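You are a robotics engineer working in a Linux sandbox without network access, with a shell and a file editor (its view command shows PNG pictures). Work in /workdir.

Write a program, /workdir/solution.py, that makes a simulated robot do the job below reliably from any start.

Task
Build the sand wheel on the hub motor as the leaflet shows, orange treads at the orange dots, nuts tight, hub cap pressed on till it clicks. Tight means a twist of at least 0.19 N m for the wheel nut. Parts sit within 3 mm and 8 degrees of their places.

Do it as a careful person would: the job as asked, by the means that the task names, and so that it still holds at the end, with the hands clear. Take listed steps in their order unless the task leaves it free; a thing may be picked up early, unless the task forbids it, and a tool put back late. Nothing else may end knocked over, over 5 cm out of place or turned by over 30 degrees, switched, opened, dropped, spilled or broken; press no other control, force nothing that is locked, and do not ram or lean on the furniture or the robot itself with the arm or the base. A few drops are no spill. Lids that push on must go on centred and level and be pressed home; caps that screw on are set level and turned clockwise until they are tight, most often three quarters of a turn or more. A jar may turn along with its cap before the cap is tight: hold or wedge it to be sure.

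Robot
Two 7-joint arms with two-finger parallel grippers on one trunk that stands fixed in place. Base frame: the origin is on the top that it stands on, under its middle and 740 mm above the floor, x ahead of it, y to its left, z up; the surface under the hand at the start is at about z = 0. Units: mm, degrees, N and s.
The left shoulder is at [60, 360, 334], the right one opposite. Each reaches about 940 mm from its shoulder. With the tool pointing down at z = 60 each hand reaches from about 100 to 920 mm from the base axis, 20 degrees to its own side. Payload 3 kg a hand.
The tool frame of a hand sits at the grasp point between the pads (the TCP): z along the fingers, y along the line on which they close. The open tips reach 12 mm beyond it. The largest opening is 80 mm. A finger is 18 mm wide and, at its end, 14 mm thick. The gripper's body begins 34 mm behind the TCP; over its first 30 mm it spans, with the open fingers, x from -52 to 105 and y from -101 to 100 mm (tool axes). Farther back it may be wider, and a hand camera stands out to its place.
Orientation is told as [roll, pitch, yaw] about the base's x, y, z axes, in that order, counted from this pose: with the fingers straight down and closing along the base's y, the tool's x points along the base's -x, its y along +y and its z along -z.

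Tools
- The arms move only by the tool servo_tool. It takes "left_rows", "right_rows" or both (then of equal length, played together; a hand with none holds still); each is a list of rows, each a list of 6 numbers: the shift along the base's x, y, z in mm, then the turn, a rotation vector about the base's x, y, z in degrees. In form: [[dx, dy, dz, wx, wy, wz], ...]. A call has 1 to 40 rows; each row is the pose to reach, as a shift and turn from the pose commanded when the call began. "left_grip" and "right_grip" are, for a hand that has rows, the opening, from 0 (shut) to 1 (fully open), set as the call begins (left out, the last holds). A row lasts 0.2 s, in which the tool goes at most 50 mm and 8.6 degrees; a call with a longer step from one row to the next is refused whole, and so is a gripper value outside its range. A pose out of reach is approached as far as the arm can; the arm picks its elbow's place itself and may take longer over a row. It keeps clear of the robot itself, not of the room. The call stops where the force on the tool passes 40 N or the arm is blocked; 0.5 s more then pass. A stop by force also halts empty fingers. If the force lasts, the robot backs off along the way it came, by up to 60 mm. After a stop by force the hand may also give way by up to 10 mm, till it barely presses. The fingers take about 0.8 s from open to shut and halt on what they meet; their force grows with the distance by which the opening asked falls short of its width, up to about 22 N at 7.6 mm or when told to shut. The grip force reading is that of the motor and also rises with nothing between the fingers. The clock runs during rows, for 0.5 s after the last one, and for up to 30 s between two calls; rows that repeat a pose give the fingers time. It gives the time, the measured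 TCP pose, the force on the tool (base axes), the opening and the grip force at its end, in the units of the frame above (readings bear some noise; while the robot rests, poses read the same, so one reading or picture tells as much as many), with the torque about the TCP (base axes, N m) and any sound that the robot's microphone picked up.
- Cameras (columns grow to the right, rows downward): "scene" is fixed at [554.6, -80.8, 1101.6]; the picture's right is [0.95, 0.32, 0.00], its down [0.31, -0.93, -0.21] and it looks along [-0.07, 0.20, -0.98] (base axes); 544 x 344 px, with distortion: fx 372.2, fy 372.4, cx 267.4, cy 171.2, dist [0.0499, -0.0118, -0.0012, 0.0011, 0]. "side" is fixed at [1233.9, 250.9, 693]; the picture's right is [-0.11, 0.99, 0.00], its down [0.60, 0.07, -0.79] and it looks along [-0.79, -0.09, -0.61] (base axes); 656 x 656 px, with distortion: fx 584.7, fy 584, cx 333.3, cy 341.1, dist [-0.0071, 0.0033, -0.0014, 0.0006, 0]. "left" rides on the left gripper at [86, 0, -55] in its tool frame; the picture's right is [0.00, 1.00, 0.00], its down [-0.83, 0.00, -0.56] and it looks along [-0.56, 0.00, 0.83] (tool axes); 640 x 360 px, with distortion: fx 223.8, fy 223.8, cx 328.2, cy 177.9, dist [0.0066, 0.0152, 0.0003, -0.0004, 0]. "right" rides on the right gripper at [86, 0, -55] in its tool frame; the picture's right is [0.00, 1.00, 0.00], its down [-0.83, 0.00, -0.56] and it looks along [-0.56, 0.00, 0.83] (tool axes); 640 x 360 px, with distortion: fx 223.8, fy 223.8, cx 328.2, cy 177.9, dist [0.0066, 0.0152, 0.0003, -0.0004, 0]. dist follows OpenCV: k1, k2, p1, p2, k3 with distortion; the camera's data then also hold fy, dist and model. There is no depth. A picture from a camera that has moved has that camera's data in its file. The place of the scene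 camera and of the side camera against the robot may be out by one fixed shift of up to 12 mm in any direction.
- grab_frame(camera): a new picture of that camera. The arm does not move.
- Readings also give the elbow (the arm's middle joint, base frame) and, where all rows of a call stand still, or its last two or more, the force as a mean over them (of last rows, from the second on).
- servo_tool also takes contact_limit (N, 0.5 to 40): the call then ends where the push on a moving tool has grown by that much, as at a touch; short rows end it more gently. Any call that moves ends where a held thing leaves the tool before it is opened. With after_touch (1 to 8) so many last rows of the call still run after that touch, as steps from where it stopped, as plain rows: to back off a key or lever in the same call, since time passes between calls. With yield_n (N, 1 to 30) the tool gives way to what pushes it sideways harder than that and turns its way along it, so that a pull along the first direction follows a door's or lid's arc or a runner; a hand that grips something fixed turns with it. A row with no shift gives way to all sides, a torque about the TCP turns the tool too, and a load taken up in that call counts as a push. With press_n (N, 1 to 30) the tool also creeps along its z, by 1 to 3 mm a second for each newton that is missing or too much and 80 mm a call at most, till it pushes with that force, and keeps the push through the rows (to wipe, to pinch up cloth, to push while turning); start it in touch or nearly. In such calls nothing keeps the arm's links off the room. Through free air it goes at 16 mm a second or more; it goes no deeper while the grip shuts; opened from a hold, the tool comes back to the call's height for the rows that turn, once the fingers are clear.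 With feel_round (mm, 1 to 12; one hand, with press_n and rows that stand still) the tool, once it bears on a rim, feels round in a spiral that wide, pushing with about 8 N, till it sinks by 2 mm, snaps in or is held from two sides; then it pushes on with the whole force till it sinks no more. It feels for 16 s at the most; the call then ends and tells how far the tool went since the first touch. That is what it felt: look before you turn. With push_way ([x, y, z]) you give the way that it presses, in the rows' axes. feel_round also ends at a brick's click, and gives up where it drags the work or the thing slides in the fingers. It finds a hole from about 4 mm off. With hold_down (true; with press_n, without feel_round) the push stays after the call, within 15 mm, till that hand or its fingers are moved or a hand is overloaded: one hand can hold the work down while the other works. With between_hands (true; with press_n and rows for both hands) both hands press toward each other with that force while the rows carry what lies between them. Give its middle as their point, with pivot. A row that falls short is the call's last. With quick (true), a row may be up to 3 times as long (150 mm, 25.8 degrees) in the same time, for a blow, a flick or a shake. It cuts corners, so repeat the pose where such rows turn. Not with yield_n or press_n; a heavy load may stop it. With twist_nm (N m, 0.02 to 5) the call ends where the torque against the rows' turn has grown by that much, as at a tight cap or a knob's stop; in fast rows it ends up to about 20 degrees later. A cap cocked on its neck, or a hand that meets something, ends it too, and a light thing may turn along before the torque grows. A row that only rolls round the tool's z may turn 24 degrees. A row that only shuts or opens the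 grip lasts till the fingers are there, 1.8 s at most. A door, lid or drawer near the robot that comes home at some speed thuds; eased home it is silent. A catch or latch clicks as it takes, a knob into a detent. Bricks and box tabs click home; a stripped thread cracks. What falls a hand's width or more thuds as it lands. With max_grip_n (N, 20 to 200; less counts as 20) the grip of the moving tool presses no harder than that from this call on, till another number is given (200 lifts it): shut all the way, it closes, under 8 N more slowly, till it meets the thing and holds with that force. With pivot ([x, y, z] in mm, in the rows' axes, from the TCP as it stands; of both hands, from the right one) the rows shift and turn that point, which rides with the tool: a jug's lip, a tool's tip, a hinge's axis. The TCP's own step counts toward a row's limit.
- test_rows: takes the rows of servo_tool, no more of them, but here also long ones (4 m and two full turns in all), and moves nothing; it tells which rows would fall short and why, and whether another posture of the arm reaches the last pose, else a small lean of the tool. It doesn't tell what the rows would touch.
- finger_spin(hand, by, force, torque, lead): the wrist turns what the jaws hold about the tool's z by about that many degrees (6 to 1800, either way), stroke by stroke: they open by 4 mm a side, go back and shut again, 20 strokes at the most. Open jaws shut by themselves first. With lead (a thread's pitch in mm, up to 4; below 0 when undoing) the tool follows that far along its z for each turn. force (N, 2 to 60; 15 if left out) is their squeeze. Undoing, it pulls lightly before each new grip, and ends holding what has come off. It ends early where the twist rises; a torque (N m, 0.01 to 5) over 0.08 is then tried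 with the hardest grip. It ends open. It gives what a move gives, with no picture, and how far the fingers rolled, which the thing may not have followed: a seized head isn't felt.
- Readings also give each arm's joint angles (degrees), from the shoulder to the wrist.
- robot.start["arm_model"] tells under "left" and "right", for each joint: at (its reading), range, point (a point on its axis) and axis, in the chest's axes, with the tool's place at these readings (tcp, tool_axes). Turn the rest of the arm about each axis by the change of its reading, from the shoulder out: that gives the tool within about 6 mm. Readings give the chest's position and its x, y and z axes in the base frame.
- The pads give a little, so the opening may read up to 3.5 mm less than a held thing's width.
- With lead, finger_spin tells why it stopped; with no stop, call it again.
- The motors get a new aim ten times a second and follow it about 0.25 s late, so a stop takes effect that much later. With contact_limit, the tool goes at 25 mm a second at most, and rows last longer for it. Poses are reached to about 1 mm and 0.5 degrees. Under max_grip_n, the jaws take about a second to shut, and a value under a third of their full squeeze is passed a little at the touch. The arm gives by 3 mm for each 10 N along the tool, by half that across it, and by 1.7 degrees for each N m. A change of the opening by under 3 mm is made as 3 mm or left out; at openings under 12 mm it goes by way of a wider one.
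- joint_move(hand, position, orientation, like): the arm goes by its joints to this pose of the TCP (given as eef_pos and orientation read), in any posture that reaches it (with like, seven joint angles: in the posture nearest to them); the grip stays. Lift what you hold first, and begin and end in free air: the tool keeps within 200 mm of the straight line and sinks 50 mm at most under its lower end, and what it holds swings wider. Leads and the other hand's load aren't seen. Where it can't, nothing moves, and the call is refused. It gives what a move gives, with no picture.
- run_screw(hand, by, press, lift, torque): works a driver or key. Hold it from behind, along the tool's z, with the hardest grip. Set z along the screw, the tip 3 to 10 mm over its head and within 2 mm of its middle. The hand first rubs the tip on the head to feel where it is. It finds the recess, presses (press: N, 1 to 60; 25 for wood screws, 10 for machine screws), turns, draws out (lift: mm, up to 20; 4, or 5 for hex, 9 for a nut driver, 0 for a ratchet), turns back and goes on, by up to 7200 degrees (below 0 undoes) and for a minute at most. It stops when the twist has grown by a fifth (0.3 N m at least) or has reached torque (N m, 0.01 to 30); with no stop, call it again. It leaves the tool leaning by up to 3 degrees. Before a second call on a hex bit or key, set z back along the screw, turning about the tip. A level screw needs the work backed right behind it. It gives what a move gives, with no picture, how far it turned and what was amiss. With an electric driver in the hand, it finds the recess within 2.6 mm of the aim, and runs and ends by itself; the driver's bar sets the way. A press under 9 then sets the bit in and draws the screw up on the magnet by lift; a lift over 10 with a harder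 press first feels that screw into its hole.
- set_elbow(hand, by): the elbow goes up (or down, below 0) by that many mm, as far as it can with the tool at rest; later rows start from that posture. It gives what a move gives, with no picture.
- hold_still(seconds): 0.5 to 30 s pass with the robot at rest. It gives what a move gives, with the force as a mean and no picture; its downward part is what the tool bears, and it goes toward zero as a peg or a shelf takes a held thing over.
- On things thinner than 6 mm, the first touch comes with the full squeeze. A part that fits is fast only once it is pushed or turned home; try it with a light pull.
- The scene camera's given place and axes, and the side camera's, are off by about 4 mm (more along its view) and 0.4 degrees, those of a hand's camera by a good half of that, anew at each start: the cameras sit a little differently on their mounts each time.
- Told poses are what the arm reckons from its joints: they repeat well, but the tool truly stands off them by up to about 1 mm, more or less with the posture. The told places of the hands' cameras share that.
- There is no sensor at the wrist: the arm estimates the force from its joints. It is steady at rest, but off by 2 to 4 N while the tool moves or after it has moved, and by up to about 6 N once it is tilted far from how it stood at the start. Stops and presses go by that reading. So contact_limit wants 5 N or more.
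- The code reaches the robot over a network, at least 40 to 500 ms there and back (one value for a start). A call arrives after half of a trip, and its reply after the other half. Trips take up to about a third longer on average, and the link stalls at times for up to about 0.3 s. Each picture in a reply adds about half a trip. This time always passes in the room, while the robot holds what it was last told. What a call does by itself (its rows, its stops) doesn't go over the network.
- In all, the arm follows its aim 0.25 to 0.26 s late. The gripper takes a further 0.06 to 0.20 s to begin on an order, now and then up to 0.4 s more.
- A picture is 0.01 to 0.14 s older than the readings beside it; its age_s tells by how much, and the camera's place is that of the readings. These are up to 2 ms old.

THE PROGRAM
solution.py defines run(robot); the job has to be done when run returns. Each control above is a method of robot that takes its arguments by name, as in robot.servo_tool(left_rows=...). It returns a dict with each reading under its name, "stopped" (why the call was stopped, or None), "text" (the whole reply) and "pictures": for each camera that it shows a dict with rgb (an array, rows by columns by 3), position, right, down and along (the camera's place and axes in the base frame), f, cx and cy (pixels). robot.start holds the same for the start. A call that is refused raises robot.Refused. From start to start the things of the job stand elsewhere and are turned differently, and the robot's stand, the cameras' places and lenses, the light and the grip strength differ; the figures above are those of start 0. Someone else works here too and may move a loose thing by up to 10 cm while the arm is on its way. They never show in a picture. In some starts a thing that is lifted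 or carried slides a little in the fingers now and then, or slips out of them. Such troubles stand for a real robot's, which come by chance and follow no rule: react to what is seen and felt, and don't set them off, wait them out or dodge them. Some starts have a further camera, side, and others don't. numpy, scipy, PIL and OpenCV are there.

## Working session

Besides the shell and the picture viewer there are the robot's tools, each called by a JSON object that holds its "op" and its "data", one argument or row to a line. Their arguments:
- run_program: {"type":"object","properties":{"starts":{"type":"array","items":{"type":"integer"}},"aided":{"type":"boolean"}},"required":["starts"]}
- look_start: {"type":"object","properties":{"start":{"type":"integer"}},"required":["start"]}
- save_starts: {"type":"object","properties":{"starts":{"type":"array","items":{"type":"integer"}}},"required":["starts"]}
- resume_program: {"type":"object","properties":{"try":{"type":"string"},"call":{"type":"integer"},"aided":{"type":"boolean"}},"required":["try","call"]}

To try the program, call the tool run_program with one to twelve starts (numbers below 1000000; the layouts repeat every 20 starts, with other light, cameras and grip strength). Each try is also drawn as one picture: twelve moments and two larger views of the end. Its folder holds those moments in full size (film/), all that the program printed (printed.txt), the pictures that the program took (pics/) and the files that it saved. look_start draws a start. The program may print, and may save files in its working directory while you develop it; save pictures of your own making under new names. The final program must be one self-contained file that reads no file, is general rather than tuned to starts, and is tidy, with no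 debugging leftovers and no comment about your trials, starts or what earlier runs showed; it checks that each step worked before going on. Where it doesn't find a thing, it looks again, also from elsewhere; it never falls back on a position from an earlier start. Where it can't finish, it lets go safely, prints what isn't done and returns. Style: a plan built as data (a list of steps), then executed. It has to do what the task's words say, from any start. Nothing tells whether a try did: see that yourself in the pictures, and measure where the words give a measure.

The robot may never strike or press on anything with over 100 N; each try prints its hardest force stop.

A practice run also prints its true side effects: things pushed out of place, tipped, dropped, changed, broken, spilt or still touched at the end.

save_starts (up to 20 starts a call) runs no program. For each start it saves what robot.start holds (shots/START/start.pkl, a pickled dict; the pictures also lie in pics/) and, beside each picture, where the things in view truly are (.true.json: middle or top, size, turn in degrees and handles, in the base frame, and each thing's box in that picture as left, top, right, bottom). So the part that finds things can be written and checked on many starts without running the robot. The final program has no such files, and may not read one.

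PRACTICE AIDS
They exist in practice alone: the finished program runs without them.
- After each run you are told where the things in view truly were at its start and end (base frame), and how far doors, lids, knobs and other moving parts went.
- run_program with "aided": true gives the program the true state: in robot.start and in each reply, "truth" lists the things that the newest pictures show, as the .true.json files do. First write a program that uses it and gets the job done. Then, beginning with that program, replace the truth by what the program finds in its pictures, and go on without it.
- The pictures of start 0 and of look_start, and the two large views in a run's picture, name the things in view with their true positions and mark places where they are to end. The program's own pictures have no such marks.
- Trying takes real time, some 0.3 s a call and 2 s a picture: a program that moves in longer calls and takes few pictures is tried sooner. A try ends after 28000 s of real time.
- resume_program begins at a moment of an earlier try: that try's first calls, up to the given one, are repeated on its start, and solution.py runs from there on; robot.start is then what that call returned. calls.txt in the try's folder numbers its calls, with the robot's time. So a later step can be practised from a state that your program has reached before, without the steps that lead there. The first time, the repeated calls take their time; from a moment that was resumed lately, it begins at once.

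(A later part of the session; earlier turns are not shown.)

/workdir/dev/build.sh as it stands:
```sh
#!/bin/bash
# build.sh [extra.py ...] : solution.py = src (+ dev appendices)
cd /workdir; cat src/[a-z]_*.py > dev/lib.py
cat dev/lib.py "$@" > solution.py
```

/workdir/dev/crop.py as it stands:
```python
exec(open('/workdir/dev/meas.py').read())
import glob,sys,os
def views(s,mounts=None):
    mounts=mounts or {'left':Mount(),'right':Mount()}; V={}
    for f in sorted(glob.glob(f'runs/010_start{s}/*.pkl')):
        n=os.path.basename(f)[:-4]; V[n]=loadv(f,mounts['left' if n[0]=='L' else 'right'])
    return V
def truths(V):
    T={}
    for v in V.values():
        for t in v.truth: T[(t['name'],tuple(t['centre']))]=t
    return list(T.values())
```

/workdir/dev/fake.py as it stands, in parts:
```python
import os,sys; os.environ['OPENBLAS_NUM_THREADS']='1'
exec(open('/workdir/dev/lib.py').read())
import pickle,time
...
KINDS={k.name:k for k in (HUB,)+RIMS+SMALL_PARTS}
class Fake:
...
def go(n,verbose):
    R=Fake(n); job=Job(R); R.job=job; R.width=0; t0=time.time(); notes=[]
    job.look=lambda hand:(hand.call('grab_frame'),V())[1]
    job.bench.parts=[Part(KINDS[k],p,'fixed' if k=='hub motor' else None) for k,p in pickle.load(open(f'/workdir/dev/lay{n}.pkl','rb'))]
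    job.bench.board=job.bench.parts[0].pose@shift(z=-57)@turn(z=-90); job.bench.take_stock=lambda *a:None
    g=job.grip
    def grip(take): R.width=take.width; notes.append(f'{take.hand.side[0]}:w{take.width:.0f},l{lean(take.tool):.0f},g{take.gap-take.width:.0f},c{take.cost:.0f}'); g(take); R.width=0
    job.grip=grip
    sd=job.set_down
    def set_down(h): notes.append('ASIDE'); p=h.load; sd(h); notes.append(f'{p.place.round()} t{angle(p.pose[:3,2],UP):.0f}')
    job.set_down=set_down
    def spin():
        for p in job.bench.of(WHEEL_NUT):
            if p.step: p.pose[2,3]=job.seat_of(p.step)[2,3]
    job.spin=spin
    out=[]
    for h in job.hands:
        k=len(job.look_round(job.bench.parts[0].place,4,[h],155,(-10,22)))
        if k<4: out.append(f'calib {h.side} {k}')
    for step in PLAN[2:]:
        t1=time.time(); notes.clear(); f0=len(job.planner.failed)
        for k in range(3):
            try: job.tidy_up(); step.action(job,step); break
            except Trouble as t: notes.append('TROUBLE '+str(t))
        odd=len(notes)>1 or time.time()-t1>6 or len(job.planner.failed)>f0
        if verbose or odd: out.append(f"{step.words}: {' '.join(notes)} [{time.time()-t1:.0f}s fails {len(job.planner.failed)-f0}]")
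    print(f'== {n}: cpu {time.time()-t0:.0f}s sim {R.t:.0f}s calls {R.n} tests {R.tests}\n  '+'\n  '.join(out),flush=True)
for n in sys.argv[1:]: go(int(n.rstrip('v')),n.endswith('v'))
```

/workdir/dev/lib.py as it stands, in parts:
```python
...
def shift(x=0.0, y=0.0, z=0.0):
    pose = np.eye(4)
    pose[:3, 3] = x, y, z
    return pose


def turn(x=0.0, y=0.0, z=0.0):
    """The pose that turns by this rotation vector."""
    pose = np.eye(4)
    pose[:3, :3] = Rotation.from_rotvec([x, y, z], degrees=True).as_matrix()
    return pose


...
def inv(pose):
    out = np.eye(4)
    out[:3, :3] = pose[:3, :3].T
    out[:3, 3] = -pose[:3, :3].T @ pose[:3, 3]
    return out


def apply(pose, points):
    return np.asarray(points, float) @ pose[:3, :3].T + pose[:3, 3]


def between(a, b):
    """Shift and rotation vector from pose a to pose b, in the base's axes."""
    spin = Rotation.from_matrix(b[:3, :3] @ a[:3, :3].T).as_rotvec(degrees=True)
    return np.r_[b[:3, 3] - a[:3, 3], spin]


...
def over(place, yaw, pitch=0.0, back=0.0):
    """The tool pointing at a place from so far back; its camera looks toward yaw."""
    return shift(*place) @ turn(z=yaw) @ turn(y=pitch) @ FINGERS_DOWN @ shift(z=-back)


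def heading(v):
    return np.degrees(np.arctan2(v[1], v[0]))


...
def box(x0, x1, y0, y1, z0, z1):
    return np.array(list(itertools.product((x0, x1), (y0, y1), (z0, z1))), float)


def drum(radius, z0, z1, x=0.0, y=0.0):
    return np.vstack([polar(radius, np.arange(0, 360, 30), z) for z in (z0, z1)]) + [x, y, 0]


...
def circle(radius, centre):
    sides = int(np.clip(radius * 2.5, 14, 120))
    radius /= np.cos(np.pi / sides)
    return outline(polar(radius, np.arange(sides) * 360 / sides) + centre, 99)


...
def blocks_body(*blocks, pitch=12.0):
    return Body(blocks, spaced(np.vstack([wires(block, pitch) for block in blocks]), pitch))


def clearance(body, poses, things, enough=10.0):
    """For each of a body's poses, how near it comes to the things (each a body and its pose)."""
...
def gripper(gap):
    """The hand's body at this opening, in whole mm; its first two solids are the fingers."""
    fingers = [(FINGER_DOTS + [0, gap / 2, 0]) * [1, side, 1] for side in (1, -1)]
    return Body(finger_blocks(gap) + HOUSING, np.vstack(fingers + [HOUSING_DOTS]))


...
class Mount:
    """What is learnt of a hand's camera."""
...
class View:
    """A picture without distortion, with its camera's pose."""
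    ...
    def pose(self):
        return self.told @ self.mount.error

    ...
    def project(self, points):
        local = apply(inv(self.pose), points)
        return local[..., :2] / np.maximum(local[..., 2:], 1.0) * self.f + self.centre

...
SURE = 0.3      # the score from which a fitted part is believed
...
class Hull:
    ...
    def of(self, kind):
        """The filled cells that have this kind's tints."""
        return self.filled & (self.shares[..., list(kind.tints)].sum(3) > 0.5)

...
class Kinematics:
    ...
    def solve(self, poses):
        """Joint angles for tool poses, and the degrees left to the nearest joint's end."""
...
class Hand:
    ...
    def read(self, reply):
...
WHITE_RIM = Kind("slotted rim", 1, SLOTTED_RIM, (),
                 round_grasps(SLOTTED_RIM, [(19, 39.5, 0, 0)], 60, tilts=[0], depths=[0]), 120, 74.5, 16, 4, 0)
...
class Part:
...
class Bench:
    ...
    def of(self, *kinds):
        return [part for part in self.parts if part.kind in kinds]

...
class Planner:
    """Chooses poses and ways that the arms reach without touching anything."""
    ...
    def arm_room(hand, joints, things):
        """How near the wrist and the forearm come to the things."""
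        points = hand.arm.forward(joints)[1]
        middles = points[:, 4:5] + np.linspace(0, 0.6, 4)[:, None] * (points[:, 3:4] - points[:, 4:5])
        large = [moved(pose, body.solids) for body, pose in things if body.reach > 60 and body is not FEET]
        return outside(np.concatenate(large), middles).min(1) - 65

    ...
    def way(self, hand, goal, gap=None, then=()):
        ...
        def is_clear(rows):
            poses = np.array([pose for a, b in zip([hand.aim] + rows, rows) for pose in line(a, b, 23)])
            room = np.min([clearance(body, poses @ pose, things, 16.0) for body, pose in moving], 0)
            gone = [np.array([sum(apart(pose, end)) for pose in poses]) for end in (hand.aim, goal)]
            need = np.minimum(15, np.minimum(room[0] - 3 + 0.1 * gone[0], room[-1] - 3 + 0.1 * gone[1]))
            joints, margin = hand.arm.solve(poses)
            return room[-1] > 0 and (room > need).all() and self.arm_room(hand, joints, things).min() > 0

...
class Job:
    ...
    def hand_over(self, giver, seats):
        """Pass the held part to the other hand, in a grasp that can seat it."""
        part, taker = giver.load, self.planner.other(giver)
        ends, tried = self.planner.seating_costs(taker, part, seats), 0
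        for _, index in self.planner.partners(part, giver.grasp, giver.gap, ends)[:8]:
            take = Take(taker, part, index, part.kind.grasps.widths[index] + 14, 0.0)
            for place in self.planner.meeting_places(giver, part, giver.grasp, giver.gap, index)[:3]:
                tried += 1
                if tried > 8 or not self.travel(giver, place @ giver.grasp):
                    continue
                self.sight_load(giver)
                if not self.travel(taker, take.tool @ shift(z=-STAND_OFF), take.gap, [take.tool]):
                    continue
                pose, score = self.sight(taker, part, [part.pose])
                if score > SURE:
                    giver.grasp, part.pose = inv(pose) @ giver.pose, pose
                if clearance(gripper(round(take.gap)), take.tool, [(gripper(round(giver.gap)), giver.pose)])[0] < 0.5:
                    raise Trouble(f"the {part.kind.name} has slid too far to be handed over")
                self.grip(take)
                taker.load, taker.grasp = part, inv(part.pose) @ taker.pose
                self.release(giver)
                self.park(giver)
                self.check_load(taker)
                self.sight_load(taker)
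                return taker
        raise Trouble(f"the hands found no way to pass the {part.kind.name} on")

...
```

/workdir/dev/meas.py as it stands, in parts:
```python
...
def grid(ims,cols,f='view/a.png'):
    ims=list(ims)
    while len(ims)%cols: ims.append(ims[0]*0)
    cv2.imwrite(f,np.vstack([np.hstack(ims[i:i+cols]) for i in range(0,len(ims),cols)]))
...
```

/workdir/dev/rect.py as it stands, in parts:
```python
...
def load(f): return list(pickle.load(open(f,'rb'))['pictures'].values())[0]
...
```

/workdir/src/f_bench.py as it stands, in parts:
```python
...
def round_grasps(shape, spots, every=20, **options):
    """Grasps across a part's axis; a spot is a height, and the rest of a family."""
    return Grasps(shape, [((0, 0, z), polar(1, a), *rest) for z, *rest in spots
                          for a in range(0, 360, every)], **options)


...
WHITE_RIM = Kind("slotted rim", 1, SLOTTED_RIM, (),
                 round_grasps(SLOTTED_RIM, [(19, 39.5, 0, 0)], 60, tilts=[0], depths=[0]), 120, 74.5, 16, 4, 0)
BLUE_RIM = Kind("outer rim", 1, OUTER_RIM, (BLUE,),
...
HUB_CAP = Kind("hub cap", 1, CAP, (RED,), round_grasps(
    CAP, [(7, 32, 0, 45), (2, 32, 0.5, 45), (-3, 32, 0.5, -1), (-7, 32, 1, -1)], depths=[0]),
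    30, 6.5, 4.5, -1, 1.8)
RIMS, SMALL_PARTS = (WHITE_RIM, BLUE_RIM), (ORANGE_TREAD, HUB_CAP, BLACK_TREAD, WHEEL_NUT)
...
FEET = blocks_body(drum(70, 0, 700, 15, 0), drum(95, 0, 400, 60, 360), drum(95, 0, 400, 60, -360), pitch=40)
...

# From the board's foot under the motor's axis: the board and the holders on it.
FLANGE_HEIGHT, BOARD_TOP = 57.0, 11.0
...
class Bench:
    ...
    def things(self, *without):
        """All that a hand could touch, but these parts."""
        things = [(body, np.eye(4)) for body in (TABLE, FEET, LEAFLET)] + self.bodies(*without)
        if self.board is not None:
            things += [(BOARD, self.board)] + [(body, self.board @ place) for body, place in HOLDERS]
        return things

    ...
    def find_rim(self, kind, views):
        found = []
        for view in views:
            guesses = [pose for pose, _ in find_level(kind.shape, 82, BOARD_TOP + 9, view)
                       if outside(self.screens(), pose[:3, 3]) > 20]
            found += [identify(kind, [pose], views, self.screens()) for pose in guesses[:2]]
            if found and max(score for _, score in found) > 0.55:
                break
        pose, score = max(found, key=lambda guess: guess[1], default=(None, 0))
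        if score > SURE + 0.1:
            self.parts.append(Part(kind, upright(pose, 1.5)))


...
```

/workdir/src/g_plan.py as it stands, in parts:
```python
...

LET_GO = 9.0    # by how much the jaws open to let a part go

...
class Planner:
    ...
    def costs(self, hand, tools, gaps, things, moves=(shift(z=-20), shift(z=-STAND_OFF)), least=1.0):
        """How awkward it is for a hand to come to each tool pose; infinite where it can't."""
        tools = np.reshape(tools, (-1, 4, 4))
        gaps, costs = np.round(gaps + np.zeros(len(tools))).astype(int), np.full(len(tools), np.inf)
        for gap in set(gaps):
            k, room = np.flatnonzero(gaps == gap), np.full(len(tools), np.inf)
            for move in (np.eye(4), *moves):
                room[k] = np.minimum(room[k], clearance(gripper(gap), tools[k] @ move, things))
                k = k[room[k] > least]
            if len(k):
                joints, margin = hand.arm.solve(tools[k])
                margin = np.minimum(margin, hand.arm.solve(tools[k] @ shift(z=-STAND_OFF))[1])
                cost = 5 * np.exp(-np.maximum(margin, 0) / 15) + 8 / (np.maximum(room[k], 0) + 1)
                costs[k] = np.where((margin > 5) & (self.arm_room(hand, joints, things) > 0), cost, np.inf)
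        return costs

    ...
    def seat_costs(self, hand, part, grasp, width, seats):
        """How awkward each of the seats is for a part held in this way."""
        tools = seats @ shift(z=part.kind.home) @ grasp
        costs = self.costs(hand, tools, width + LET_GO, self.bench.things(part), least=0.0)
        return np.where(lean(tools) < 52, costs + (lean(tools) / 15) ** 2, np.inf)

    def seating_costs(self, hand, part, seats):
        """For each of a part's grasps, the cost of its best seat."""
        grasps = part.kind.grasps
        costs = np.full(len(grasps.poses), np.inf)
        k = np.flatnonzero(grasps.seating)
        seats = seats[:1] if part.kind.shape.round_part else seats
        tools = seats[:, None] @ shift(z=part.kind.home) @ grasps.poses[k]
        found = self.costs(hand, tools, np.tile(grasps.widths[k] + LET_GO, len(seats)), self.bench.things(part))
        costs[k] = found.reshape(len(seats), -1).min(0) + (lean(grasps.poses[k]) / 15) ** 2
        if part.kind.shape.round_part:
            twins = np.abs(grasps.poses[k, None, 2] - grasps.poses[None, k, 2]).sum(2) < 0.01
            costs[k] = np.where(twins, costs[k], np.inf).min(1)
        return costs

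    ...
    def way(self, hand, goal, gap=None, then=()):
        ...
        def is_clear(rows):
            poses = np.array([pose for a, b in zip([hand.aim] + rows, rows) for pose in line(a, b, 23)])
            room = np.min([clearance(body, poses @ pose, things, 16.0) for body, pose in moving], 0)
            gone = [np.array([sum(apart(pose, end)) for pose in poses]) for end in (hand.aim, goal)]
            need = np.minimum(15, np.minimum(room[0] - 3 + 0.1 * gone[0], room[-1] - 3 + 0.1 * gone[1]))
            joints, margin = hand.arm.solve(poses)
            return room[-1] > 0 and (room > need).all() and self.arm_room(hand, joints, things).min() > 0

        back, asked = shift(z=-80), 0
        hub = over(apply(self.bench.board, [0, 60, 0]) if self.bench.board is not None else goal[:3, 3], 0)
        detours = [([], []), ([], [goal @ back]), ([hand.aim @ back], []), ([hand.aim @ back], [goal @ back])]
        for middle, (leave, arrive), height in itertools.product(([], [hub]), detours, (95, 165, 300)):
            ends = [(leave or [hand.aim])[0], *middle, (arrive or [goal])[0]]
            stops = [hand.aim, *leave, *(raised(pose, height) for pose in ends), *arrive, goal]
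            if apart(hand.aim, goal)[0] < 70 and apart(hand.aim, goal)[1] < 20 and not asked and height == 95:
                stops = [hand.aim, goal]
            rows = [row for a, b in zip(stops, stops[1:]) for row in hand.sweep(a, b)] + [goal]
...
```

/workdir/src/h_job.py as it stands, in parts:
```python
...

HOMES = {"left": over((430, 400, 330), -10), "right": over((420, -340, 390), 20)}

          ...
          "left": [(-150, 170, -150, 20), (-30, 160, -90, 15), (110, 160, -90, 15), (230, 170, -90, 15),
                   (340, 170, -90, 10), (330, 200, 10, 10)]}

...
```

```bash
cd /workdir; python3 - <<'E'
p='src/f_bench.py'; s=open(p).read()
s=s.replace("for a in range(0, 360, every)], **options)","for a in range(every // 2, 360, every)], **options)")
s=s.replace("found) > 0.55:","found) > SURE + 0.15:").replace("        if score > SURE + 0.1:\n            self.parts.append","        if score > SURE:\n            self.parts.append")
open(p,'w').write(s)
p='dev/fake.py'; s=open(p).read()
s=s.replace("    print(f'== {n}","        if sum('TROUBLE' in x for x in notes)>2: break\n    print(f'== {n}")
open(p,'w').write(s)
E
bash dev/build.sh; python3 dev/mklay.py 5 & python3 dev/fake.py 1v; wait
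```

```text
== 1: cpu 51s sim 741s calls 443 tests 83
  look for the parts:  [3s fails 2]
  make room round the motor:  [1s fails 0]
  put the slotted rim on the studs: l:w40,l0,g14,c2 [1s fails 0]
  put an orange tread in slot 1: l:w52,l0,g14,c3 [3s fails 0]
  put an orange tread in slot 4: r:w52,l0,g14,c4 [2s fails 0]
  put an orange tread in slot 7: l:w52,l16,g14,c4 r:w52,l53,g14,c0 [2s fails 0]
  put a black tread in slot 2: l:w26,l0,g14,c2 [5s fails 0]
  put a black tread in slot 3: l:w26,l0,g14,c2 [4s fails 0]
  put a black tread in slot 5: r:w26,l0,g14,c2 [3s fails 0]
  put a black tread in slot 6: r:w26,l15,g14,c2 [2s fails 0]
  put a black tread in slot 8: l:w52,l15,g14,c7 r:w26,l58,g14,c0 [2s fails 0]
  put a black tread in slot 9: l:w52,l1,g14,c5 r:w26,l45,g14,c0 [2s fails 0]
  check the treads:  [0s fails 0]
  put the outer rim on: l:w32,l0,g14,c3 [1s fails 0]
  set nut 1 on its stud: r:w25,l0,g14,c2 [4s fails 0]
  screw nut 1 down:  [0s fails 0]
  set nut 2 on its stud: r:w25,l0,g14,c2 [3s fails 0]
  screw nut 2 down:  [0s fails 0]
  set nut 3 on its stud: r:w25,l0,g14,c2 [1s fails 0]
  screw nut 3 down:  [0s fails 0]
  tighten nut 1 once more:  [0s fails 0]
  tighten nut 2 once more:  [0s fails 0]
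  tighten nut 3 once more:  [0s fails 0]
  set the hub cap on: r:w32,l15,g14,c3 TROUBLE the hands found no way to pass the hub cap on ASIDE [240. 245.  11.] t0 r:w32,l15,g14,c2 TROUBLE the hands found no way to pass the hub cap on ASIDE [240. 245.  11.] t0 r:w32,l15,g14,c2 TROUBLE the hands found no way to pass the hub cap on [7s fails 0]
5 60s 185 MB []
```

```bash
cd /workdir; python3 - <<'E'
p='src/f_bench.py'; s=open(p).read()
s=s.replace('''[(7, 32, 0, 45), (2, 32, 0.5, 45), (-3, 32, 0.5, -1), (-7, 32, 1, -1)], depths=[0]),
    30, 6.5''','''[(9.5, 32, 0, 45), (3, 32, 0.5, -1), (-3, 32, 0.5, -1), (-7, 32, 1, -1)], depths=[0]),
    5, 6.5''')
open(p,'w').write(s)
p='src/g_plan.py'; s=open(p).read()
s=s.replace("8 / (np.maximum(room[k], 0) + 1)","8 * np.exp(-room[k] / 3)")
s=s.replace("self.bench.things(part), least=0.0)\n        return np.where(lean","self.bench.things(part), least=-1.5)\n        return np.where(lean")
s=s.replace('''        found = self.costs(hand, tools, np.tile(grasps.widths[k] + LET_GO, len(seats)), self.bench.things(part))
''','''        gaps = np.tile(grasps.widths[k] + LET_GO, len(seats))
        found = self.costs(hand, tools, gaps, self.bench.things(part), least=0.0)
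''').replace("LET_GO = 9.0","LET_GO = 8.0")
open(p,'w').write(s)
E
bash dev/build.sh; (python3 dev/fake.py 1 2 5 8 9 11 > /tmp/a.txt 2>&1 & python3 dev/fake.py 13 14 15 16 19 >/tmp/b.txt 2>&1; wait); cat /tmp/a.txt /tmp/b.txt | cut -c1-330
```

```text
== 1: cpu 46s sim 724s calls 434 tests 82
  look for the parts:  [3s fails 2]
  put an orange tread in slot 7: l:w52,l16,g14,c4 r:w52,l53,g14,c0 [2s fails 0]
  put a black tread in slot 8: l:w52,l15,g14,c9 r:w26,l58,g14,c0 [2s fails 0]
  put a black tread in slot 9: l:w52,l1,g14,c5 r:w26,l45,g14,c0 [2s fails 0]
== 2: cpu 65s sim 268s calls 162 tests 39
  look for the parts:  [3s fails 2]
  put a black tread in slot 5: r:w26,l15,g14,c3 TROUBLE the right hand finds no way to seat the black tread ASIDE TROUBLE there is no free spot in reach for the black tread ASIDE TROUBLE there is no free spot in reach for the black tread [41s fails 25]
== 5: cpu 9s sim 145s calls 88 tests 29
  look for the parts:  [3s fails 2]
  put the slotted rim on the studs: l:w26,l0,g14,c1 ASIDE [420. 245.  32.] t0 TROUBLE the slotted rim was shut in l:w26,l0,g14,c1 ASIDE [660.  10.  43.] t0 TROUBLE the slotted rim was shut in l:w26,l0,g14,c1 ASIDE [660.  10.  43.] t0 TROUBLE the slotted rim was shut in [4s fails 0]
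== 8: cpu 89s sim 699s calls 430 tests 79
  look for the parts:  [3s fails 2]
  put an orange tread in slot 7: l:w52,l11,g14,c2 ASIDE [450. 245.  32.] t0 TROUBLE the orange tread was shut in l:w52,l16,g7,c10 r:w52,l53,g14,c0 [3s fails 0]
  put a black tread in slot 2: r:w26,l0,g14,c1 [6s fails 1]
  put a black tread in slot 9: l:w57,l12,g7,c13 TROUBLE the hands found no way to pass the black tread on ASIDE [750. 265.  17.] t90 l:w52,l15,g14,c4 r:w26,l58,g14,c0 [3s fails 0]
  set the hub cap on: r:w32,l2,g14,c3 TROUBLE the right hand finds no way to seat the hub cap ASIDE TROUBLE there is no free spot in reach for the hub cap ASIDE TROUBLE there is no free spot in reach for the hub cap [44s fails 27]
== 9: cpu 31s sim 533s calls 328 tests 96
  look for the parts:  [3s fails 2]
  put an orange tread in slot 7: r:w57,l2,g7,c10 l:w52,l64,g14,c0 [1s fails 0]
  put a black tread in slot 6: l:w52,l14,g14,c5 r:w26,l58,g14,c0 [3s fails 0]
  put a black tread in slot 8: r:w52,l30,g14,c3 TROUBLE the hands found no way to pass the black tread on ASIDE [720. -20.  43.] t0 r:w26,l0,g14,c1 [3s fails 0]
  put a black tread in slot 9: TROUBLE no loose black tread is to be seen TROUBLE no loose black tread is to be seen TROUBLE no loose black tread is to be seen [3s fails 0]
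== 11: cpu 90s sim 697s calls 416 tests 90
  look for the parts:  [1s fails 4]
  make room round the motor: l:w52,l9,g14,c7 ASIDE [800. 265.  17.] t90 [2s fails 0]
  put a black tread in slot 9: l:w52,l15,g14,c5 r:w26,l58,g14,c0 [2s fails 0]
  set nut 3 on its stud: r:w15,l0,g14,c2 l:w25,l90,g14,c0 [5s fails 0]
  set the hub cap on: r:w32,l2,g14,c2 TROUBLE the right hand finds no way to seat the hub cap ASIDE TROUBLE there is no free spot in reach for the hub cap ASIDE TROUBLE there is no free spot in reach for the hub cap [44s fails 27]
== 13: cpu 53s sim 686s calls 422 tests 78
  look for the parts:  [3s fails 2]
  put a black tread in slot 9: l:w52,l1,g14,c5 r:w26,l52,g14,c0 [2s fails 0]
  set nut 3 on its stud: r:w15,l0,g14,c2 l:w25,l90,g14,c0 [5s fails 0]
== 14: cpu 91s sim 721s calls 442 tests 82
  look for the parts:  [3s fails 2]
  make room round the motor: r:w52,l0,g14,c5 ASIDE [510. 245.  17.] t90 [13s fails 8]
  put an orange tread in slot 7: r:w57,l1,g14,c8 l:w52,l53,g14,c0 [2s fails 0]
  put a black tread in slot 6: l:w52,l17,g14,c6 r:w26,l58,g14,c0 [4s fails 0]
  put a black tread in slot 8: l:w52,l15,g14,c8 r:w26,l58,g14,c0 [5s fails 1]
  put a black tread in slot 9: r:w57,l2,g14,c9 TROUBLE the hands found no way to pass the black tread on ASIDE [750. -20.  28.] t90 r:w52,l15,g14,c4 l:w26,l58,g14,c0 [3s fails 0]
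  set the hub cap on: TROUBLE no hand can take the hub cap at [ 33. 172.  13.] TROUBLE no hand can take the hub cap at [ 33. 172.  13.] TROUBLE no hand can take the hub cap at [ 33. 172.  13.] [33s fails 9]
== 15: cpu 49s sim 97s calls 52 tests 25
  look for the parts:  [3s fails 2]
  make room round the motor: r:w52,l0,g14,c4 ASIDE TROUBLE there is no free spot in reach for the black tread ASIDE TROUBLE there is no free spot in reach for the black tread ASIDE TROUBLE there is no free spot in reach for the black tread [46s fails 36]
== 16: cpu 44s sim 730s calls 445 tests 93
  look for the parts:  [1s fails 4]
  put an orange tread in slot 7: l:w52,l1,g14,c4 r:w52,l45,g14,c0 [2s fails 0]
  put a black tread in slot 8: l:w52,l16,g14,c6 r:w26,l58,g14,c0 [3s fails 0]
  put a black tread in slot 9: l:w57,l13,g14,c6 TROUBLE the hands found no way to pass the black tread on ASIDE [740. 265.  17.] t90 l:w52,l15,g14,c4 r:w26,l53,g14,c0 [3s fails 0]
== 19: cpu 61s sim 298s calls 172 tests 41
  look for the parts:  [3s fails 2]
  put an orange tread in slot 7: l:w57,l0,g14,c5 r:w52,l58,g14,c0 [2s fails 0]
  put a black tread in slot 5: r:w26,l15,g14,c2 TROUBLE the right hand finds no way to seat the black tread ASIDE TROUBLE there is no free spot in reach for the black tread ASIDE TROUBLE there is no free spot in reach for the black tread [40s fails 25]
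```

```bash
cd /workdir; cat > dev/dbg.py <<'E'
import sys
src=open('/workdir/dev/fake.py').read()
lib=open('/workdir/dev/lib.py').read().replace("            return room[-1] > 0 and (room > need).all() and","            DBG(locals(),things,moving,self,hand)\n            return room[-1] > 0 and (room > need).all() and")
def nm(b): return next((k for k,v in globals().items() if v is b and k.isupper()),'hand/holder')
LOG=[]
def DBG(L,things,moving,s,hand):
    room,need,poses=L['room'],L['need'],L['poses']; i=np.argmin(room-need); a=s.arm_room(hand,L['joints'],things)
    w=min((clearance(b,poses[i]@p,[t],16.)[0],nm(t[0]),j) for t in things for j,(b,p) in enumerate(moving))
    LOG.append(f"{hand.side} row {i}/{len(room)} at {poses[i][:3,3].round()} room {room[i]:.1f} need {need[i]:.1f} {w[1:]} ends {room[0]:.1f} {room[-1]:.1f} arm {a.min():.0f}@{a.argmin()} margin {L['margin'].min():.0f}@{L['margin'].argmin()}")
exec(src.replace("exec(open('/workdir/dev/lib.py').read())","exec(lib)").replace("for n in sys.argv[1:]:","if 0:"))
w0=Planner.way; cnt=[0]
def way(s,hand,goal,*a):
    LOG.clear(); r=w0(s,hand,goal,*a)
    if r is None:
        print('NOWAY',hand.side,hand.aim[:3,3].round(),'->',goal[:3,3].round(),'yaw',round(heading(-goal[:3,0])),'load',bool(hand.load)); print('   '+'\n   '.join(LOG[:3])); cnt[0]+=1
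        if cnt[0]>=int(sys.argv[2]): sys.exit()
    return r
Planner.way=way
go(int(sys.argv[1]),False)
E
python3 dev/dbg.py 2 3; python3 dev/dbg.py 15 3 | tail -4; python3 dev/dbg.py 11 5 | tail -12; python3 - <<'E'
import pickle
print([(k,p[:3,3].round()) for k,p in pickle.load(open('/workdir/dev/lay5.pkl','rb')) if 'rim' in k])
E
```

```text
NOWAY right [270. 110. 180.] -> [160.  70. 180.] yaw 110 load False
   right row 5/7 at [160.  70. 180.] room -11.7 need -14.7 ('FEET', 0) ends 16.0 -11.7 arm 184@5 margin 26@5
   right row 5/7 at [160.  70. 180.] room -11.7 need -14.7 ('FEET', 0) ends 16.0 -11.7 arm 184@5 margin 26@5
   right row 11/19 at [160.  70. 312.] room -11.2 need -1.5 ('FEET', 0) ends 16.0 -11.7 arm 184@17 margin 26@17
NOWAY right [270. 110. 180.] -> [160.  70. 230.] yaw 110 load False
   right row 6/7 at [160.  70. 230.] room -11.2 need -14.2 ('FEET', 0) ends 16.0 -11.2 arm 187@6 margin 28@6
   right row 6/7 at [160.  70. 230.] room -11.2 need -14.2 ('FEET', 0) ends 16.0 -11.2 arm 187@6 margin 28@6
   right row 11/17 at [160.  70. 312.] room -11.2 need -6.0 ('FEET', 0) ends 16.0 -11.2 arm 187@15 margin 28@15
NOWAY right [131.  91. 112.] -> [398.  73. 174.] yaw 40 load True
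   right row 1/16 at [131.  91. 144.] room 8.9 need 9.1 ('FEET', 0) ends 8.9 11.4 arm 168@3 margin 31@1
   right row 5/22 at [131.  91. 214.] room 8.9 need 15.0 ('FEET', 0) ends 8.9 11.4 arm 188@1 margin 31@1
   right row 4/34 at [131.  91. 211.] room 8.9 need 15.0 ('FEET', 0) ends 8.9 11.4 arm 189@0 margin 31@1
NOWAY right [356.  64.  80.] -> [360. 245.  48.] yaw 32 load True
   right row 10/16 at [360. 245. 113.] room 4.9 need 15.0 ('hand/holder', 0) ends 16.0 16.0 arm 81@10 margin 40@1
   right row 14/22 at [360. 245. 183.] room 4.3 need 15.0 ('hand/holder', 0) ends 16.0 16.0 arm 81@14 margin 40@2
   right row 21/34 at [360. 245. 296.] room -12.7 need 15.0 ('hand/holder', 0) ends 16.0 16.0 arm 81@20 margin 40@1
NOWAY left [730. 180. 180.] -> [830. 210. 180.] yaw 10 load False
   left row 1/14 at [745. 185. 180.] room 16.0 need 15.0 ('BOARD', 0) ends 16.0 16.0 arm 150@11 margin -180@10
   left row 1/14 at [745. 185. 180.] room 16.0 need 15.0 ('BOARD', 0) ends 16.0 16.0 arm 150@11 margin -180@10
   left row 0/26 at [730. 180. 202.] room 16.0 need 15.0 ('BOARD', 0) ends 16.0 16.0 arm 155@24 margin -180@12
NOWAY left [730. 180. 180.] -> [830. 210. 230.] yaw 10 load False
   left row 1/14 at [745. 185. 188.] room 16.0 need 15.0 ('BOARD', 0) ends 16.0 16.0 arm 176@12 margin -180@9
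   left row 1/14 at [745. 185. 188.] room 16.0 need 15.0 ('BOARD', 0) ends 16.0 16.0 arm 176@12 margin -180@9
   left row 0/24 at [730. 180. 202.] room 16.0 need 15.0 ('BOARD', 0) ends 16.0 16.0 arm 176@22 margin -180@12
NOWAY right [125. 165.  74.] -> [501.  10. 187.] yaw 30 load True
   right row 1/23 at [125. 165. 120.] room 6.5 need 8.0 ('FEET', 0) ends 6.5 16.0 arm 163@8 margin 39@1
   right row 5/27 at [125. 165. 190.] room 5.2 need 15.0 ('FEET', 0) ends 6.5 16.0 arm 176@13 margin 38@5
   right row 5/40 at [125. 165. 200.] room 5.1 need 15.0 ('FEET', 0) ends 6.5 16.0 arm 177@19 margin 37@11
[('slotted rim', array([763., -98.,  18.])), ('outer rim', array([188., -38.,  21.]))]
```

```bash
cd /workdir; cat > dev/d2.py <<'E'
import sys; sys.argv=['x']
exec(open('/workdir/dev/fake.py').read())
R=Fake(5); job=Job(R); R.job=job
job.bench.parts=[Part(KINDS[k],p,'fixed' if k=='hub motor' else None) for k,p in pickle.load(open(f'/workdir/dev/lay5.pkl','rb'))]
job.bench.board=job.bench.parts[0].pose@shift(z=-57)@turn(z=-90)
p=job.bench.of(WHITE_RIM)[0]; tools=p.pose@p.kind.grasps.poses
print(clearance(gripper(54),tools,job.bench.things(p)))
for h in job.hands: print(h.arm.solve(tools),h.arm.solve(tools@shift(z=-55))[1])
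E
python3 dev/d2.py; python3 - <<'E'
import cv2
im=cv2.imread('/workdir/shots/14/pics/000_scene.png'); a=cv2.resize(im[20:260,0:260],None,fx=2.5,fy=2.5,interpolation=cv2.INTER_CUBIC)
import glob
f=[f for f in glob.glob('/workdir/runs/010_start14/pics/*right.png')]; f.sort(); print(f)
b=cv2.imread(f[-1]); import numpy as np
b=cv2.resize(b,(int(640*600/360),600)); cv2.imwrite('/workdir/view/a.png',np.hstack([a,b]))
E
```

```text
[-16.6  -8.4 -21.3 -11.1  -8.4  10. ]
(array([[  33.1,   77.3,    0. ,   35.5,    0. ,   66.7,   -2. ],
       [  33.1,   77.3,    0. ,   35.5,    0. ,   66.7,   58. ],
       [  33.1,   77.3,    0. ,   35.5,    0. ,   66.7,  118. ],
       [  33.1,   77.3,    0. ,   35.5,    0. ,   66.7, -182. ],
       [  33.1,   77.3,    0. ,   35.5,    0. ,   66.7, -122. ],
       [  33.1,   77.3,    0. ,   35.5,    0. ,   66.7,  -62. ]]), array([-180., -180., -180., -180., -180., -180.])) [-180. -180. -180. -180. -180. -180.]
(array([[  20.4,   58.7,    0. ,   70.7,    0. ,   50.6,   55.5],
       [  20.4,   58.7,    0. ,   70.7,    0. ,   50.6,   -4.5],
       [  20.4,   58.7,    0. ,   70.7,    0. ,   50.6,  -64.5],
       [  20.4,   58.7,    0. ,   70.7,    0. ,   50.6, -124.5],
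       [  20.4,   58.8,    0. ,   70.7,    0. ,   50.6, -184.5],
       [  20.4,   58.7,    0. ,   70.7,    0. ,   50.6,  115.5]]), array([40.3, 40.3, 40.3, 40.3, 24.5,  3.5])) [46.1 46.1 46.1 46.1 24.5  3.5]
['/workdir/runs/010_start14/pics/000_right.png', '/workdir/runs/010_start14/pics/004_right.png', '/workdir/runs/010_start14/pics/008_right.png', '/workdir/runs/010_start14/pics/012_right.png', '/workdir/runs/010_start14/pics/015_right.png', '/workdir/runs/010_start14/pics/020_right.png', '/workdir/runs/010_start14/pics/023_right.png', '/workdir/runs/010_start14/pics/027_right.png', '/workdir/runs/010_start14/pics/030_right.png', '/workdir/runs/010_start14/pics/033_right.png']
```

View /workdir/view/a.png

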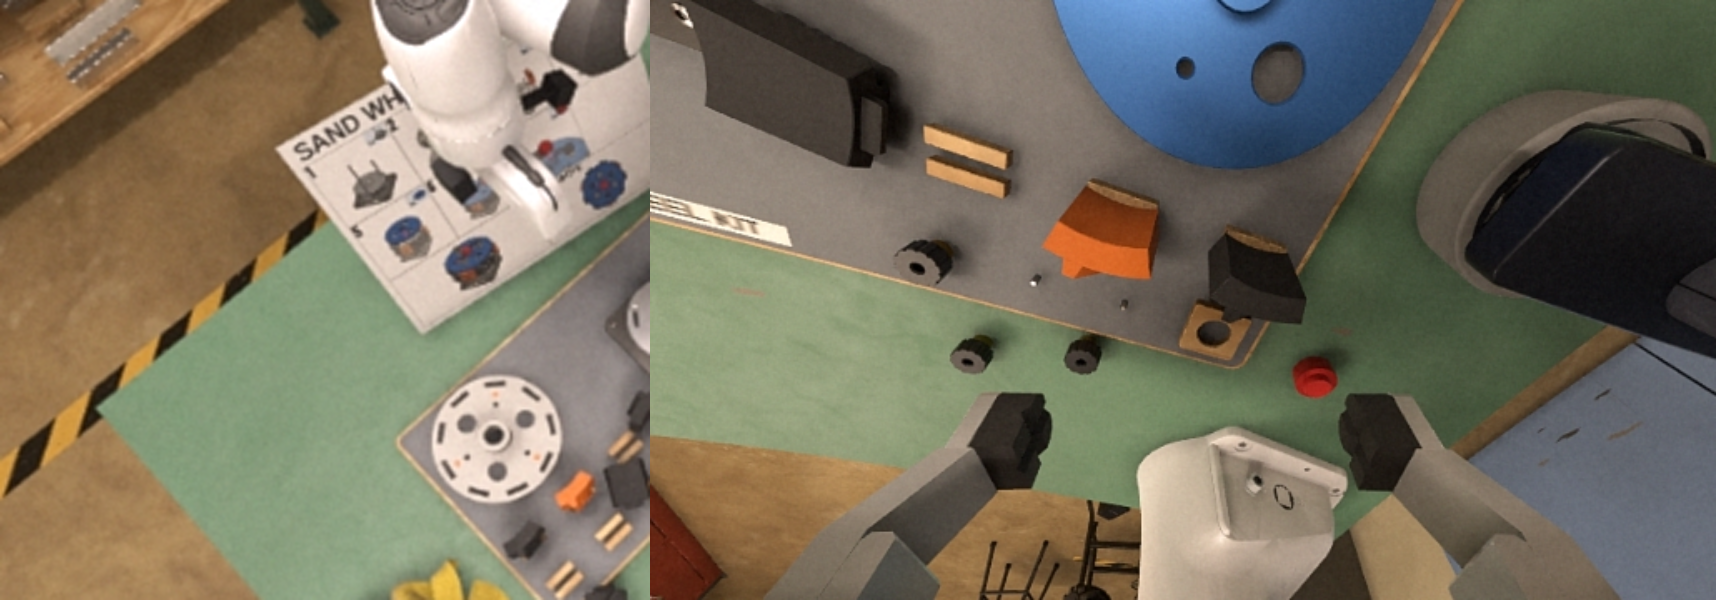

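```bash
cd /workdir; python3 - <<'E'
p='src/f_bench.py'; s=open(p).read()
a=s.index('FEET ='); b=s.index("# From the board's foot")
s=s[:a]+'''FEET = blocks_body(drum(64, 0, 30, 15, 0), drum(52, 0, 125, 15, 0), drum(26, 0, 900, 15, 0),
                   *(drum(r, 0, z, 60, y) for r, z in ((80, 140), (66, 400)) for y in (360, -360)), pitch=25)
LEAFLET = blocks_body(np.array([(x, y, z) for x, front in ((110, -150), (250, -138), (650, -138), (770, -165))
                                for y, z in ((front, 0), (front - 155, 272), (-430, 0), (-430, 272))], float), pitch=40)

'''+s[b:]
s=s.replace("[(19, 39.5, 0, 0)], 60,","[(19, 39.5, 0, 0)], 20,")
open(p,'w').write(s)
p='src/h_job.py'; s=open(p).read()
s=s.replace('over((430, 400, 330), -10), "right": over((420, -340, 390), 20)','over((500, 540, 320), 0), "right": over((490, -470, 380), 10)').replace("(330, 200, 10, 10)]","(300, 200, 0, -10)]")
open(p,'w').write(s)
p='src/g_plan.py'; s=open(p).read()
a=s.index('            room = np.min([clearance(body, poses @ pose'); b=s.index('        back, asked')
s=s[:a]+'''            room = np.min([clearance(body, poses @ pose, things, 14.0) for body, pose in moving], 0)
            steps = np.array([[between(end, pose) for pose in poses] for end in (hand.aim, goal)])
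            across = np.linalg.norm(steps[..., [0, 1, 3, 4, 5]], axis=2).min(0)
            need = np.minimum(0.06 * across - 1, 12)
            need = np.where(np.linalg.norm(steps[0], axis=1) < 50, np.minimum(need, room[0] - 2), need)
            return (room > need).all() and self.arm_room(hand, hand.arm.solve(poses)[0], things).min() > 0

'''+s[b:]
open(p,'w').write(s)
p='dev/dbg.py'; s=open(p).read()
s=s.replace("return room[-1] > 0 and (room > need).all() and","return (room > need).all() and").replace("a=s.arm_room(hand,L['joints'],things)","L['joints'],L['margin']=hand.arm.solve(poses); a=s.arm_room(hand,L['joints'],things)")
open(p,'w').write(s)
E
bash dev/build.sh; cat > dev/d3.py <<'E'
exec(open('/workdir/dev/crop.py').read())
V=views(14); st=pickle.load(open('shots/0/start.pkl','rb')); ims=[]
vs=[V['Rs4'],V['Lc0']]+[View(pickle.load(open(f'shots/{n}/start.pkl','rb'))['pictures'][c],Mount(),shift(z=-900),80) for n,c in((0,'side'),(0,'scene'))]
for v in vs:
    im=v.rgb[:,:,::-1].copy(); k=1 if v.size[0]==640 else 1.5
    im=cv2.resize(im,None,fx=k,fy=k)
    for B,c in((FEET,(0,255,255)),(LEAFLET,(255,0,255))):
        P=B.dots[apply(inv(v.pose),B.dots)[:,2]>30]
        for u in v.project(P)*k: cv2.circle(im,tuple(np.clip(u,-1e4,1e4).round().astype(int)),1,c,-1)
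    o=np.zeros((460,700,3),np.uint8); im=im[(100 if im.shape[0]>600 else 0):]; h,w=min(460,im.shape[0]),min(700,im.shape[1]); o[:h,:w]=im[:h,:w]; ims.append(o)
grid(ims,2)
print(len(ConvexHull(np.array([(x, y, z) for x, front in ((110, -150), (250, -138), (650, -138), (770, -165)) for y, z in ((front, 0), (front - 155, 272), (-430, 0), (-430, 272))], float)).equations), len(np.unique(LEAFLET.solids[0],axis=0)))
E
python3 dev/d3.py
```

```text
20 8
```

View /workdir/view/a.png

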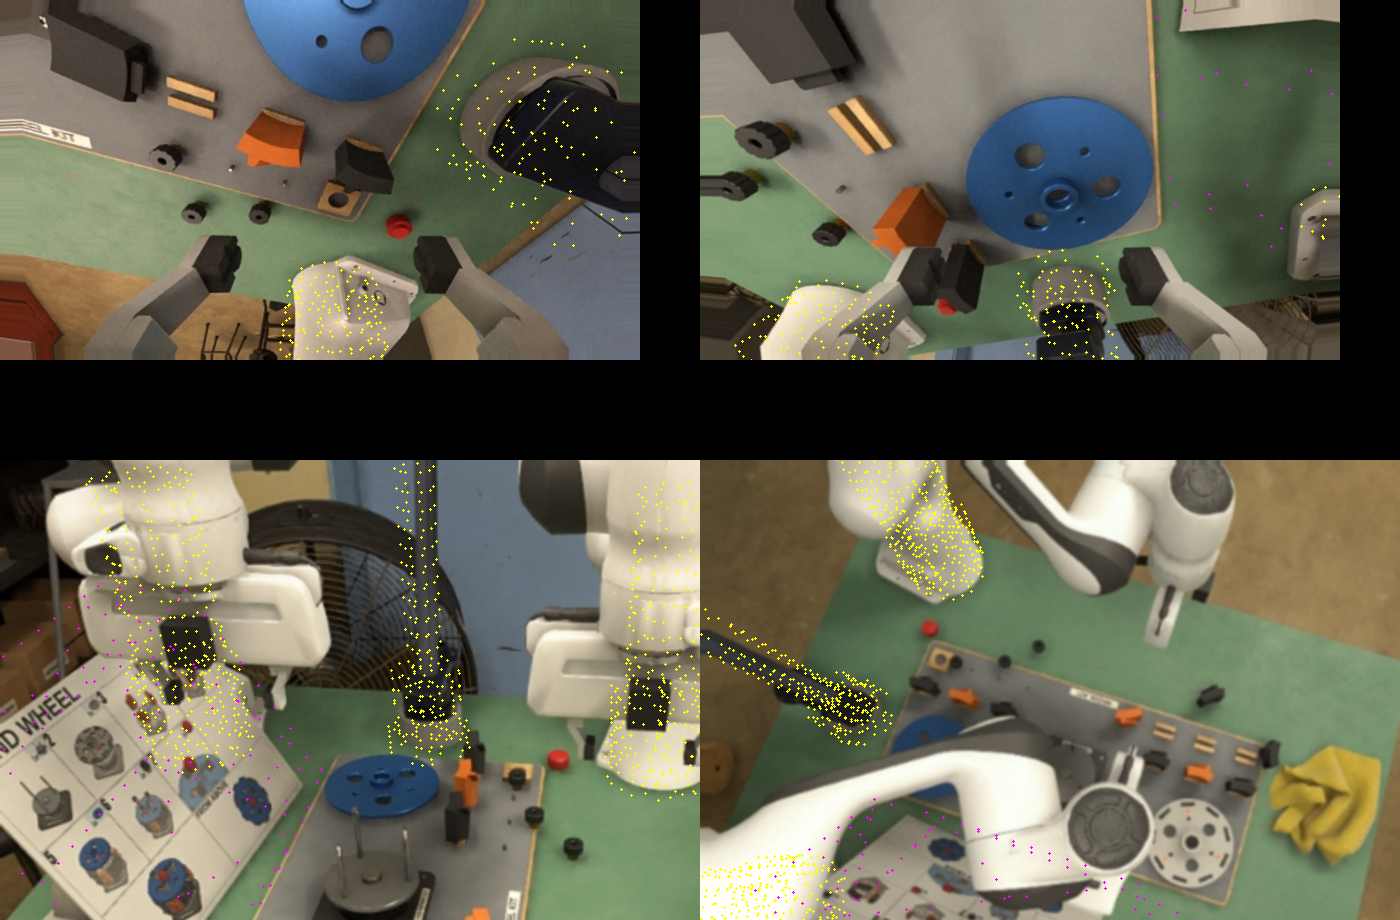

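```bash
cd /workdir; python3 - <<'E'
p='src/f_bench.py'; s=open(p).read()
a=s.index('FEET ='); b=s.index("LEAFLET =")
s=s[:a]+'''FEET = blocks_body(drum(57, 0, 30, 3, 0), drum(47, 0, 125, 3, 0), drum(26, 0, 900, 3, 0),
                   *(block for y in (360, -360) for block in (
                       drum(80, 0, 140, 60, y), drum(66, 0, 400, 60, y), box(-95, 30, y - 92, y + 92, 0, 60))), pitch=25)
'''+s[b:]
open(p,'w').write(s)
E
bash dev/build.sh; (python3 dev/fake.py 1 2 5 8 9 11 > /tmp/a.txt 2>&1 & python3 dev/fake.py 13 14 15 16 19 >/tmp/b.txt 2>&1; wait); cat /tmp/a.txt /tmp/b.txt | cut -c1-260
```

```text
== 1: cpu 47s sim 732s calls 436 tests 83
  put an orange tread in slot 7: l:w52,l16,g14,c4 r:w52,l53,g14,c0 [2s fails 0]
  put a black tread in slot 8: l:w52,l15,g14,c9 r:w26,l58,g14,c0 [2s fails 0]
  put a black tread in slot 9: l:w52,l1,g14,c5 r:w26,l45,g14,c0 [2s fails 0]
== 2: cpu 48s sim 707s calls 437 tests 79
  put a black tread in slot 6: l:w26,l28,g14,c5 r:w26,l45,g14,c0 [3s fails 0]
  put a black tread in slot 8: l:w52,l0,g14,c6 r:w26,l52,g14,c0 [3s fails 0]
  put a black tread in slot 9: r:w52,l30,g14,c3 TROUBLE the hands found no way to pass the black tread on ASIDE [690. -50.  43.] t0 r:w26,l0,g14,c1 [3s fails 0]
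== 5: cpu 51s sim 672s calls 421 tests 76
  put a black tread in slot 9: r:w52,l16,g14,c6 l:w26,l53,g14,c0 [2s fails 0]
  set the hub cap on: r:w32,l15,g14,c3 l:w32,l79,g14,c0 [7s fails 0]
== 8: cpu 47s sim 746s calls 454 tests 83
  put an orange tread in slot 7: l:w52,l11,g14,c2 ASIDE [450. 245.  32.] t0 TROUBLE the orange tread was shut in l:w52,l16,g7,c10 r:w52,l53,g14,c0 [3s fails 0]
  put a black tread in slot 9: l:w57,l12,g7,c13 TROUBLE the hands found no way to pass the black tread on ASIDE [750. 265.  17.] t90 l:w52,l15,g14,c4 r:w26,l58,g14,c0 [3s fails 0]
== 9: cpu 32s sim 542s calls 330 tests 97
  put an orange tread in slot 7: r:w57,l2,g7,c10 l:w52,l64,g14,c0 [2s fails 0]
  put a black tread in slot 6: l:w52,l14,g14,c5 r:w26,l58,g14,c0 [3s fails 0]
  put a black tread in slot 8: r:w52,l30,g14,c3 TROUBLE the hands found no way to pass the black tread on ASIDE [720. -20.  43.] t0 r:w26,l0,g14,c1 [3s fails 0]
  put a black tread in slot 9: TROUBLE no loose black tread is to be seen TROUBLE no loose black tread is to be seen TROUBLE no loose black tread is to be seen [3s fails 0]
<string>:803: UserWarning: Gimbal lock detected. Setting third angle to zero since it is not possible to uniquely determine all angles.
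== 11: cpu 49s sim 732s calls 439 tests 88
  look for the parts:  [1s fails 2]
  make room round the motor: l:w52,l9,g14,c7 ASIDE [800. 265.  17.] t90 [2s fails 0]
  put a black tread in slot 9: l:w52,l15,g14,c5 r:w26,l58,g14,c0 [2s fails 0]
  set nut 3 on its stud: r:w15,l0,g14,c2 l:w25,l90,g14,c0 [5s fails 0]
== 13: cpu 51s sim 682s calls 422 tests 77
  put a black tread in slot 9: l:w52,l1,g14,c5 r:w26,l52,g14,c0 [2s fails 0]
  set nut 3 on its stud: r:w15,l0,g14,c2 l:w25,l90,g14,c0 [5s fails 0]
== 14: cpu 53s sim 791s calls 483 tests 88
  make room round the motor: r:w52,l0,g14,c5 ASIDE [390. 265.  17.] t90 [2s fails 0]
  put an orange tread in slot 7: r:w57,l1,g14,c8 l:w52,l53,g14,c0 [1s fails 0]
  put a black tread in slot 6: r:w52,l15,g14,c5 l:w26,l53,g14,c0 [4s fails 0]
  put a black tread in slot 8: l:w52,l17,g14,c6 r:w26,l53,g14,c0 [2s fails 0]
  put a black tread in slot 9: r:w57,l2,g14,c9 TROUBLE the hands found no way to pass the black tread on ASIDE [750. -20.  28.] t90 r:w52,l15,g14,c4 l:w26,l58,g14,c0 [3s fails 0]
  set the hub cap on: r:w32,l0,g14,c2 l:w32,l90,g14,c0 [10s fails 0]
== 15: cpu 48s sim 799s calls 481 tests 89
  make room round the motor: r:w52,l0,g14,c4 ASIDE [360. 245.  10.] t90 [3s fails 0]
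  put a black tread in slot 6: r:w52,l15,g14,c5 l:w26,l58,g14,c0 [3s fails 0]
  put a black tread in slot 8: l:w57,l0,g14,c6 TROUBLE the hands found no way to pass the black tread on ASIDE [630. 265.  17.] t90 l:w52,l45,g14,c10 r:w26,l71,g14,c0 [4s fails 0]
  put a black tread in slot 9: l:w57,l4,g14,c7 TROUBLE the hands found no way to pass the black tread on ASIDE [750. 265.  23.] t90 l:w26,l27,g14,c3 r:w26,l45,g14,c0 [3s fails 0]
== 16: cpu 46s sim 738s calls 447 tests 88
  look for the parts:  [1s fails 2]
  put an orange tread in slot 7: l:w52,l1,g14,c4 r:w52,l45,g14,c0 [2s fails 0]
  put a black tread in slot 8: l:w52,l16,g14,c6 r:w26,l58,g14,c0 [3s fails 0]
  put a black tread in slot 9: l:w57,l13,g14,c6 TROUBLE the hands found no way to pass the black tread on ASIDE [740. 265.  17.] t90 l:w52,l15,g14,c4 r:w26,l53,g14,c0 [3s fails 0]
== 19: cpu 47s sim 804s calls 488 tests 93
  put an orange tread in slot 7: l:w57,l0,g14,c6 r:w52,l58,g14,c0 [2s fails 0]
  put a black tread in slot 6: l:w52,l0,g14,c5 r:w26,l45,g14,c0 [3s fails 0]
  put a black tread in slot 8: l:w26,l30,g14,c4 TROUBLE the hands found no way to pass the black tread on ASIDE [690. 265.  23.] t90 l:w26,l31,g14,c4 r:w26,l53,g14,c0 [4s fails 0]
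  put a black tread in slot 9: l:w52,l17,g14,c6 TROUBLE the hands found no way to pass the black tread on ASIDE [750. 265.  17.] t90 l:w52,l15,g14,c7 r:w26,l53,g14,c0 [3s fails 0]
  set nut 3 on its stud: r:w15,l1,g14,c4 l:w25,l45,g14,c0 [2s fails 0]
```

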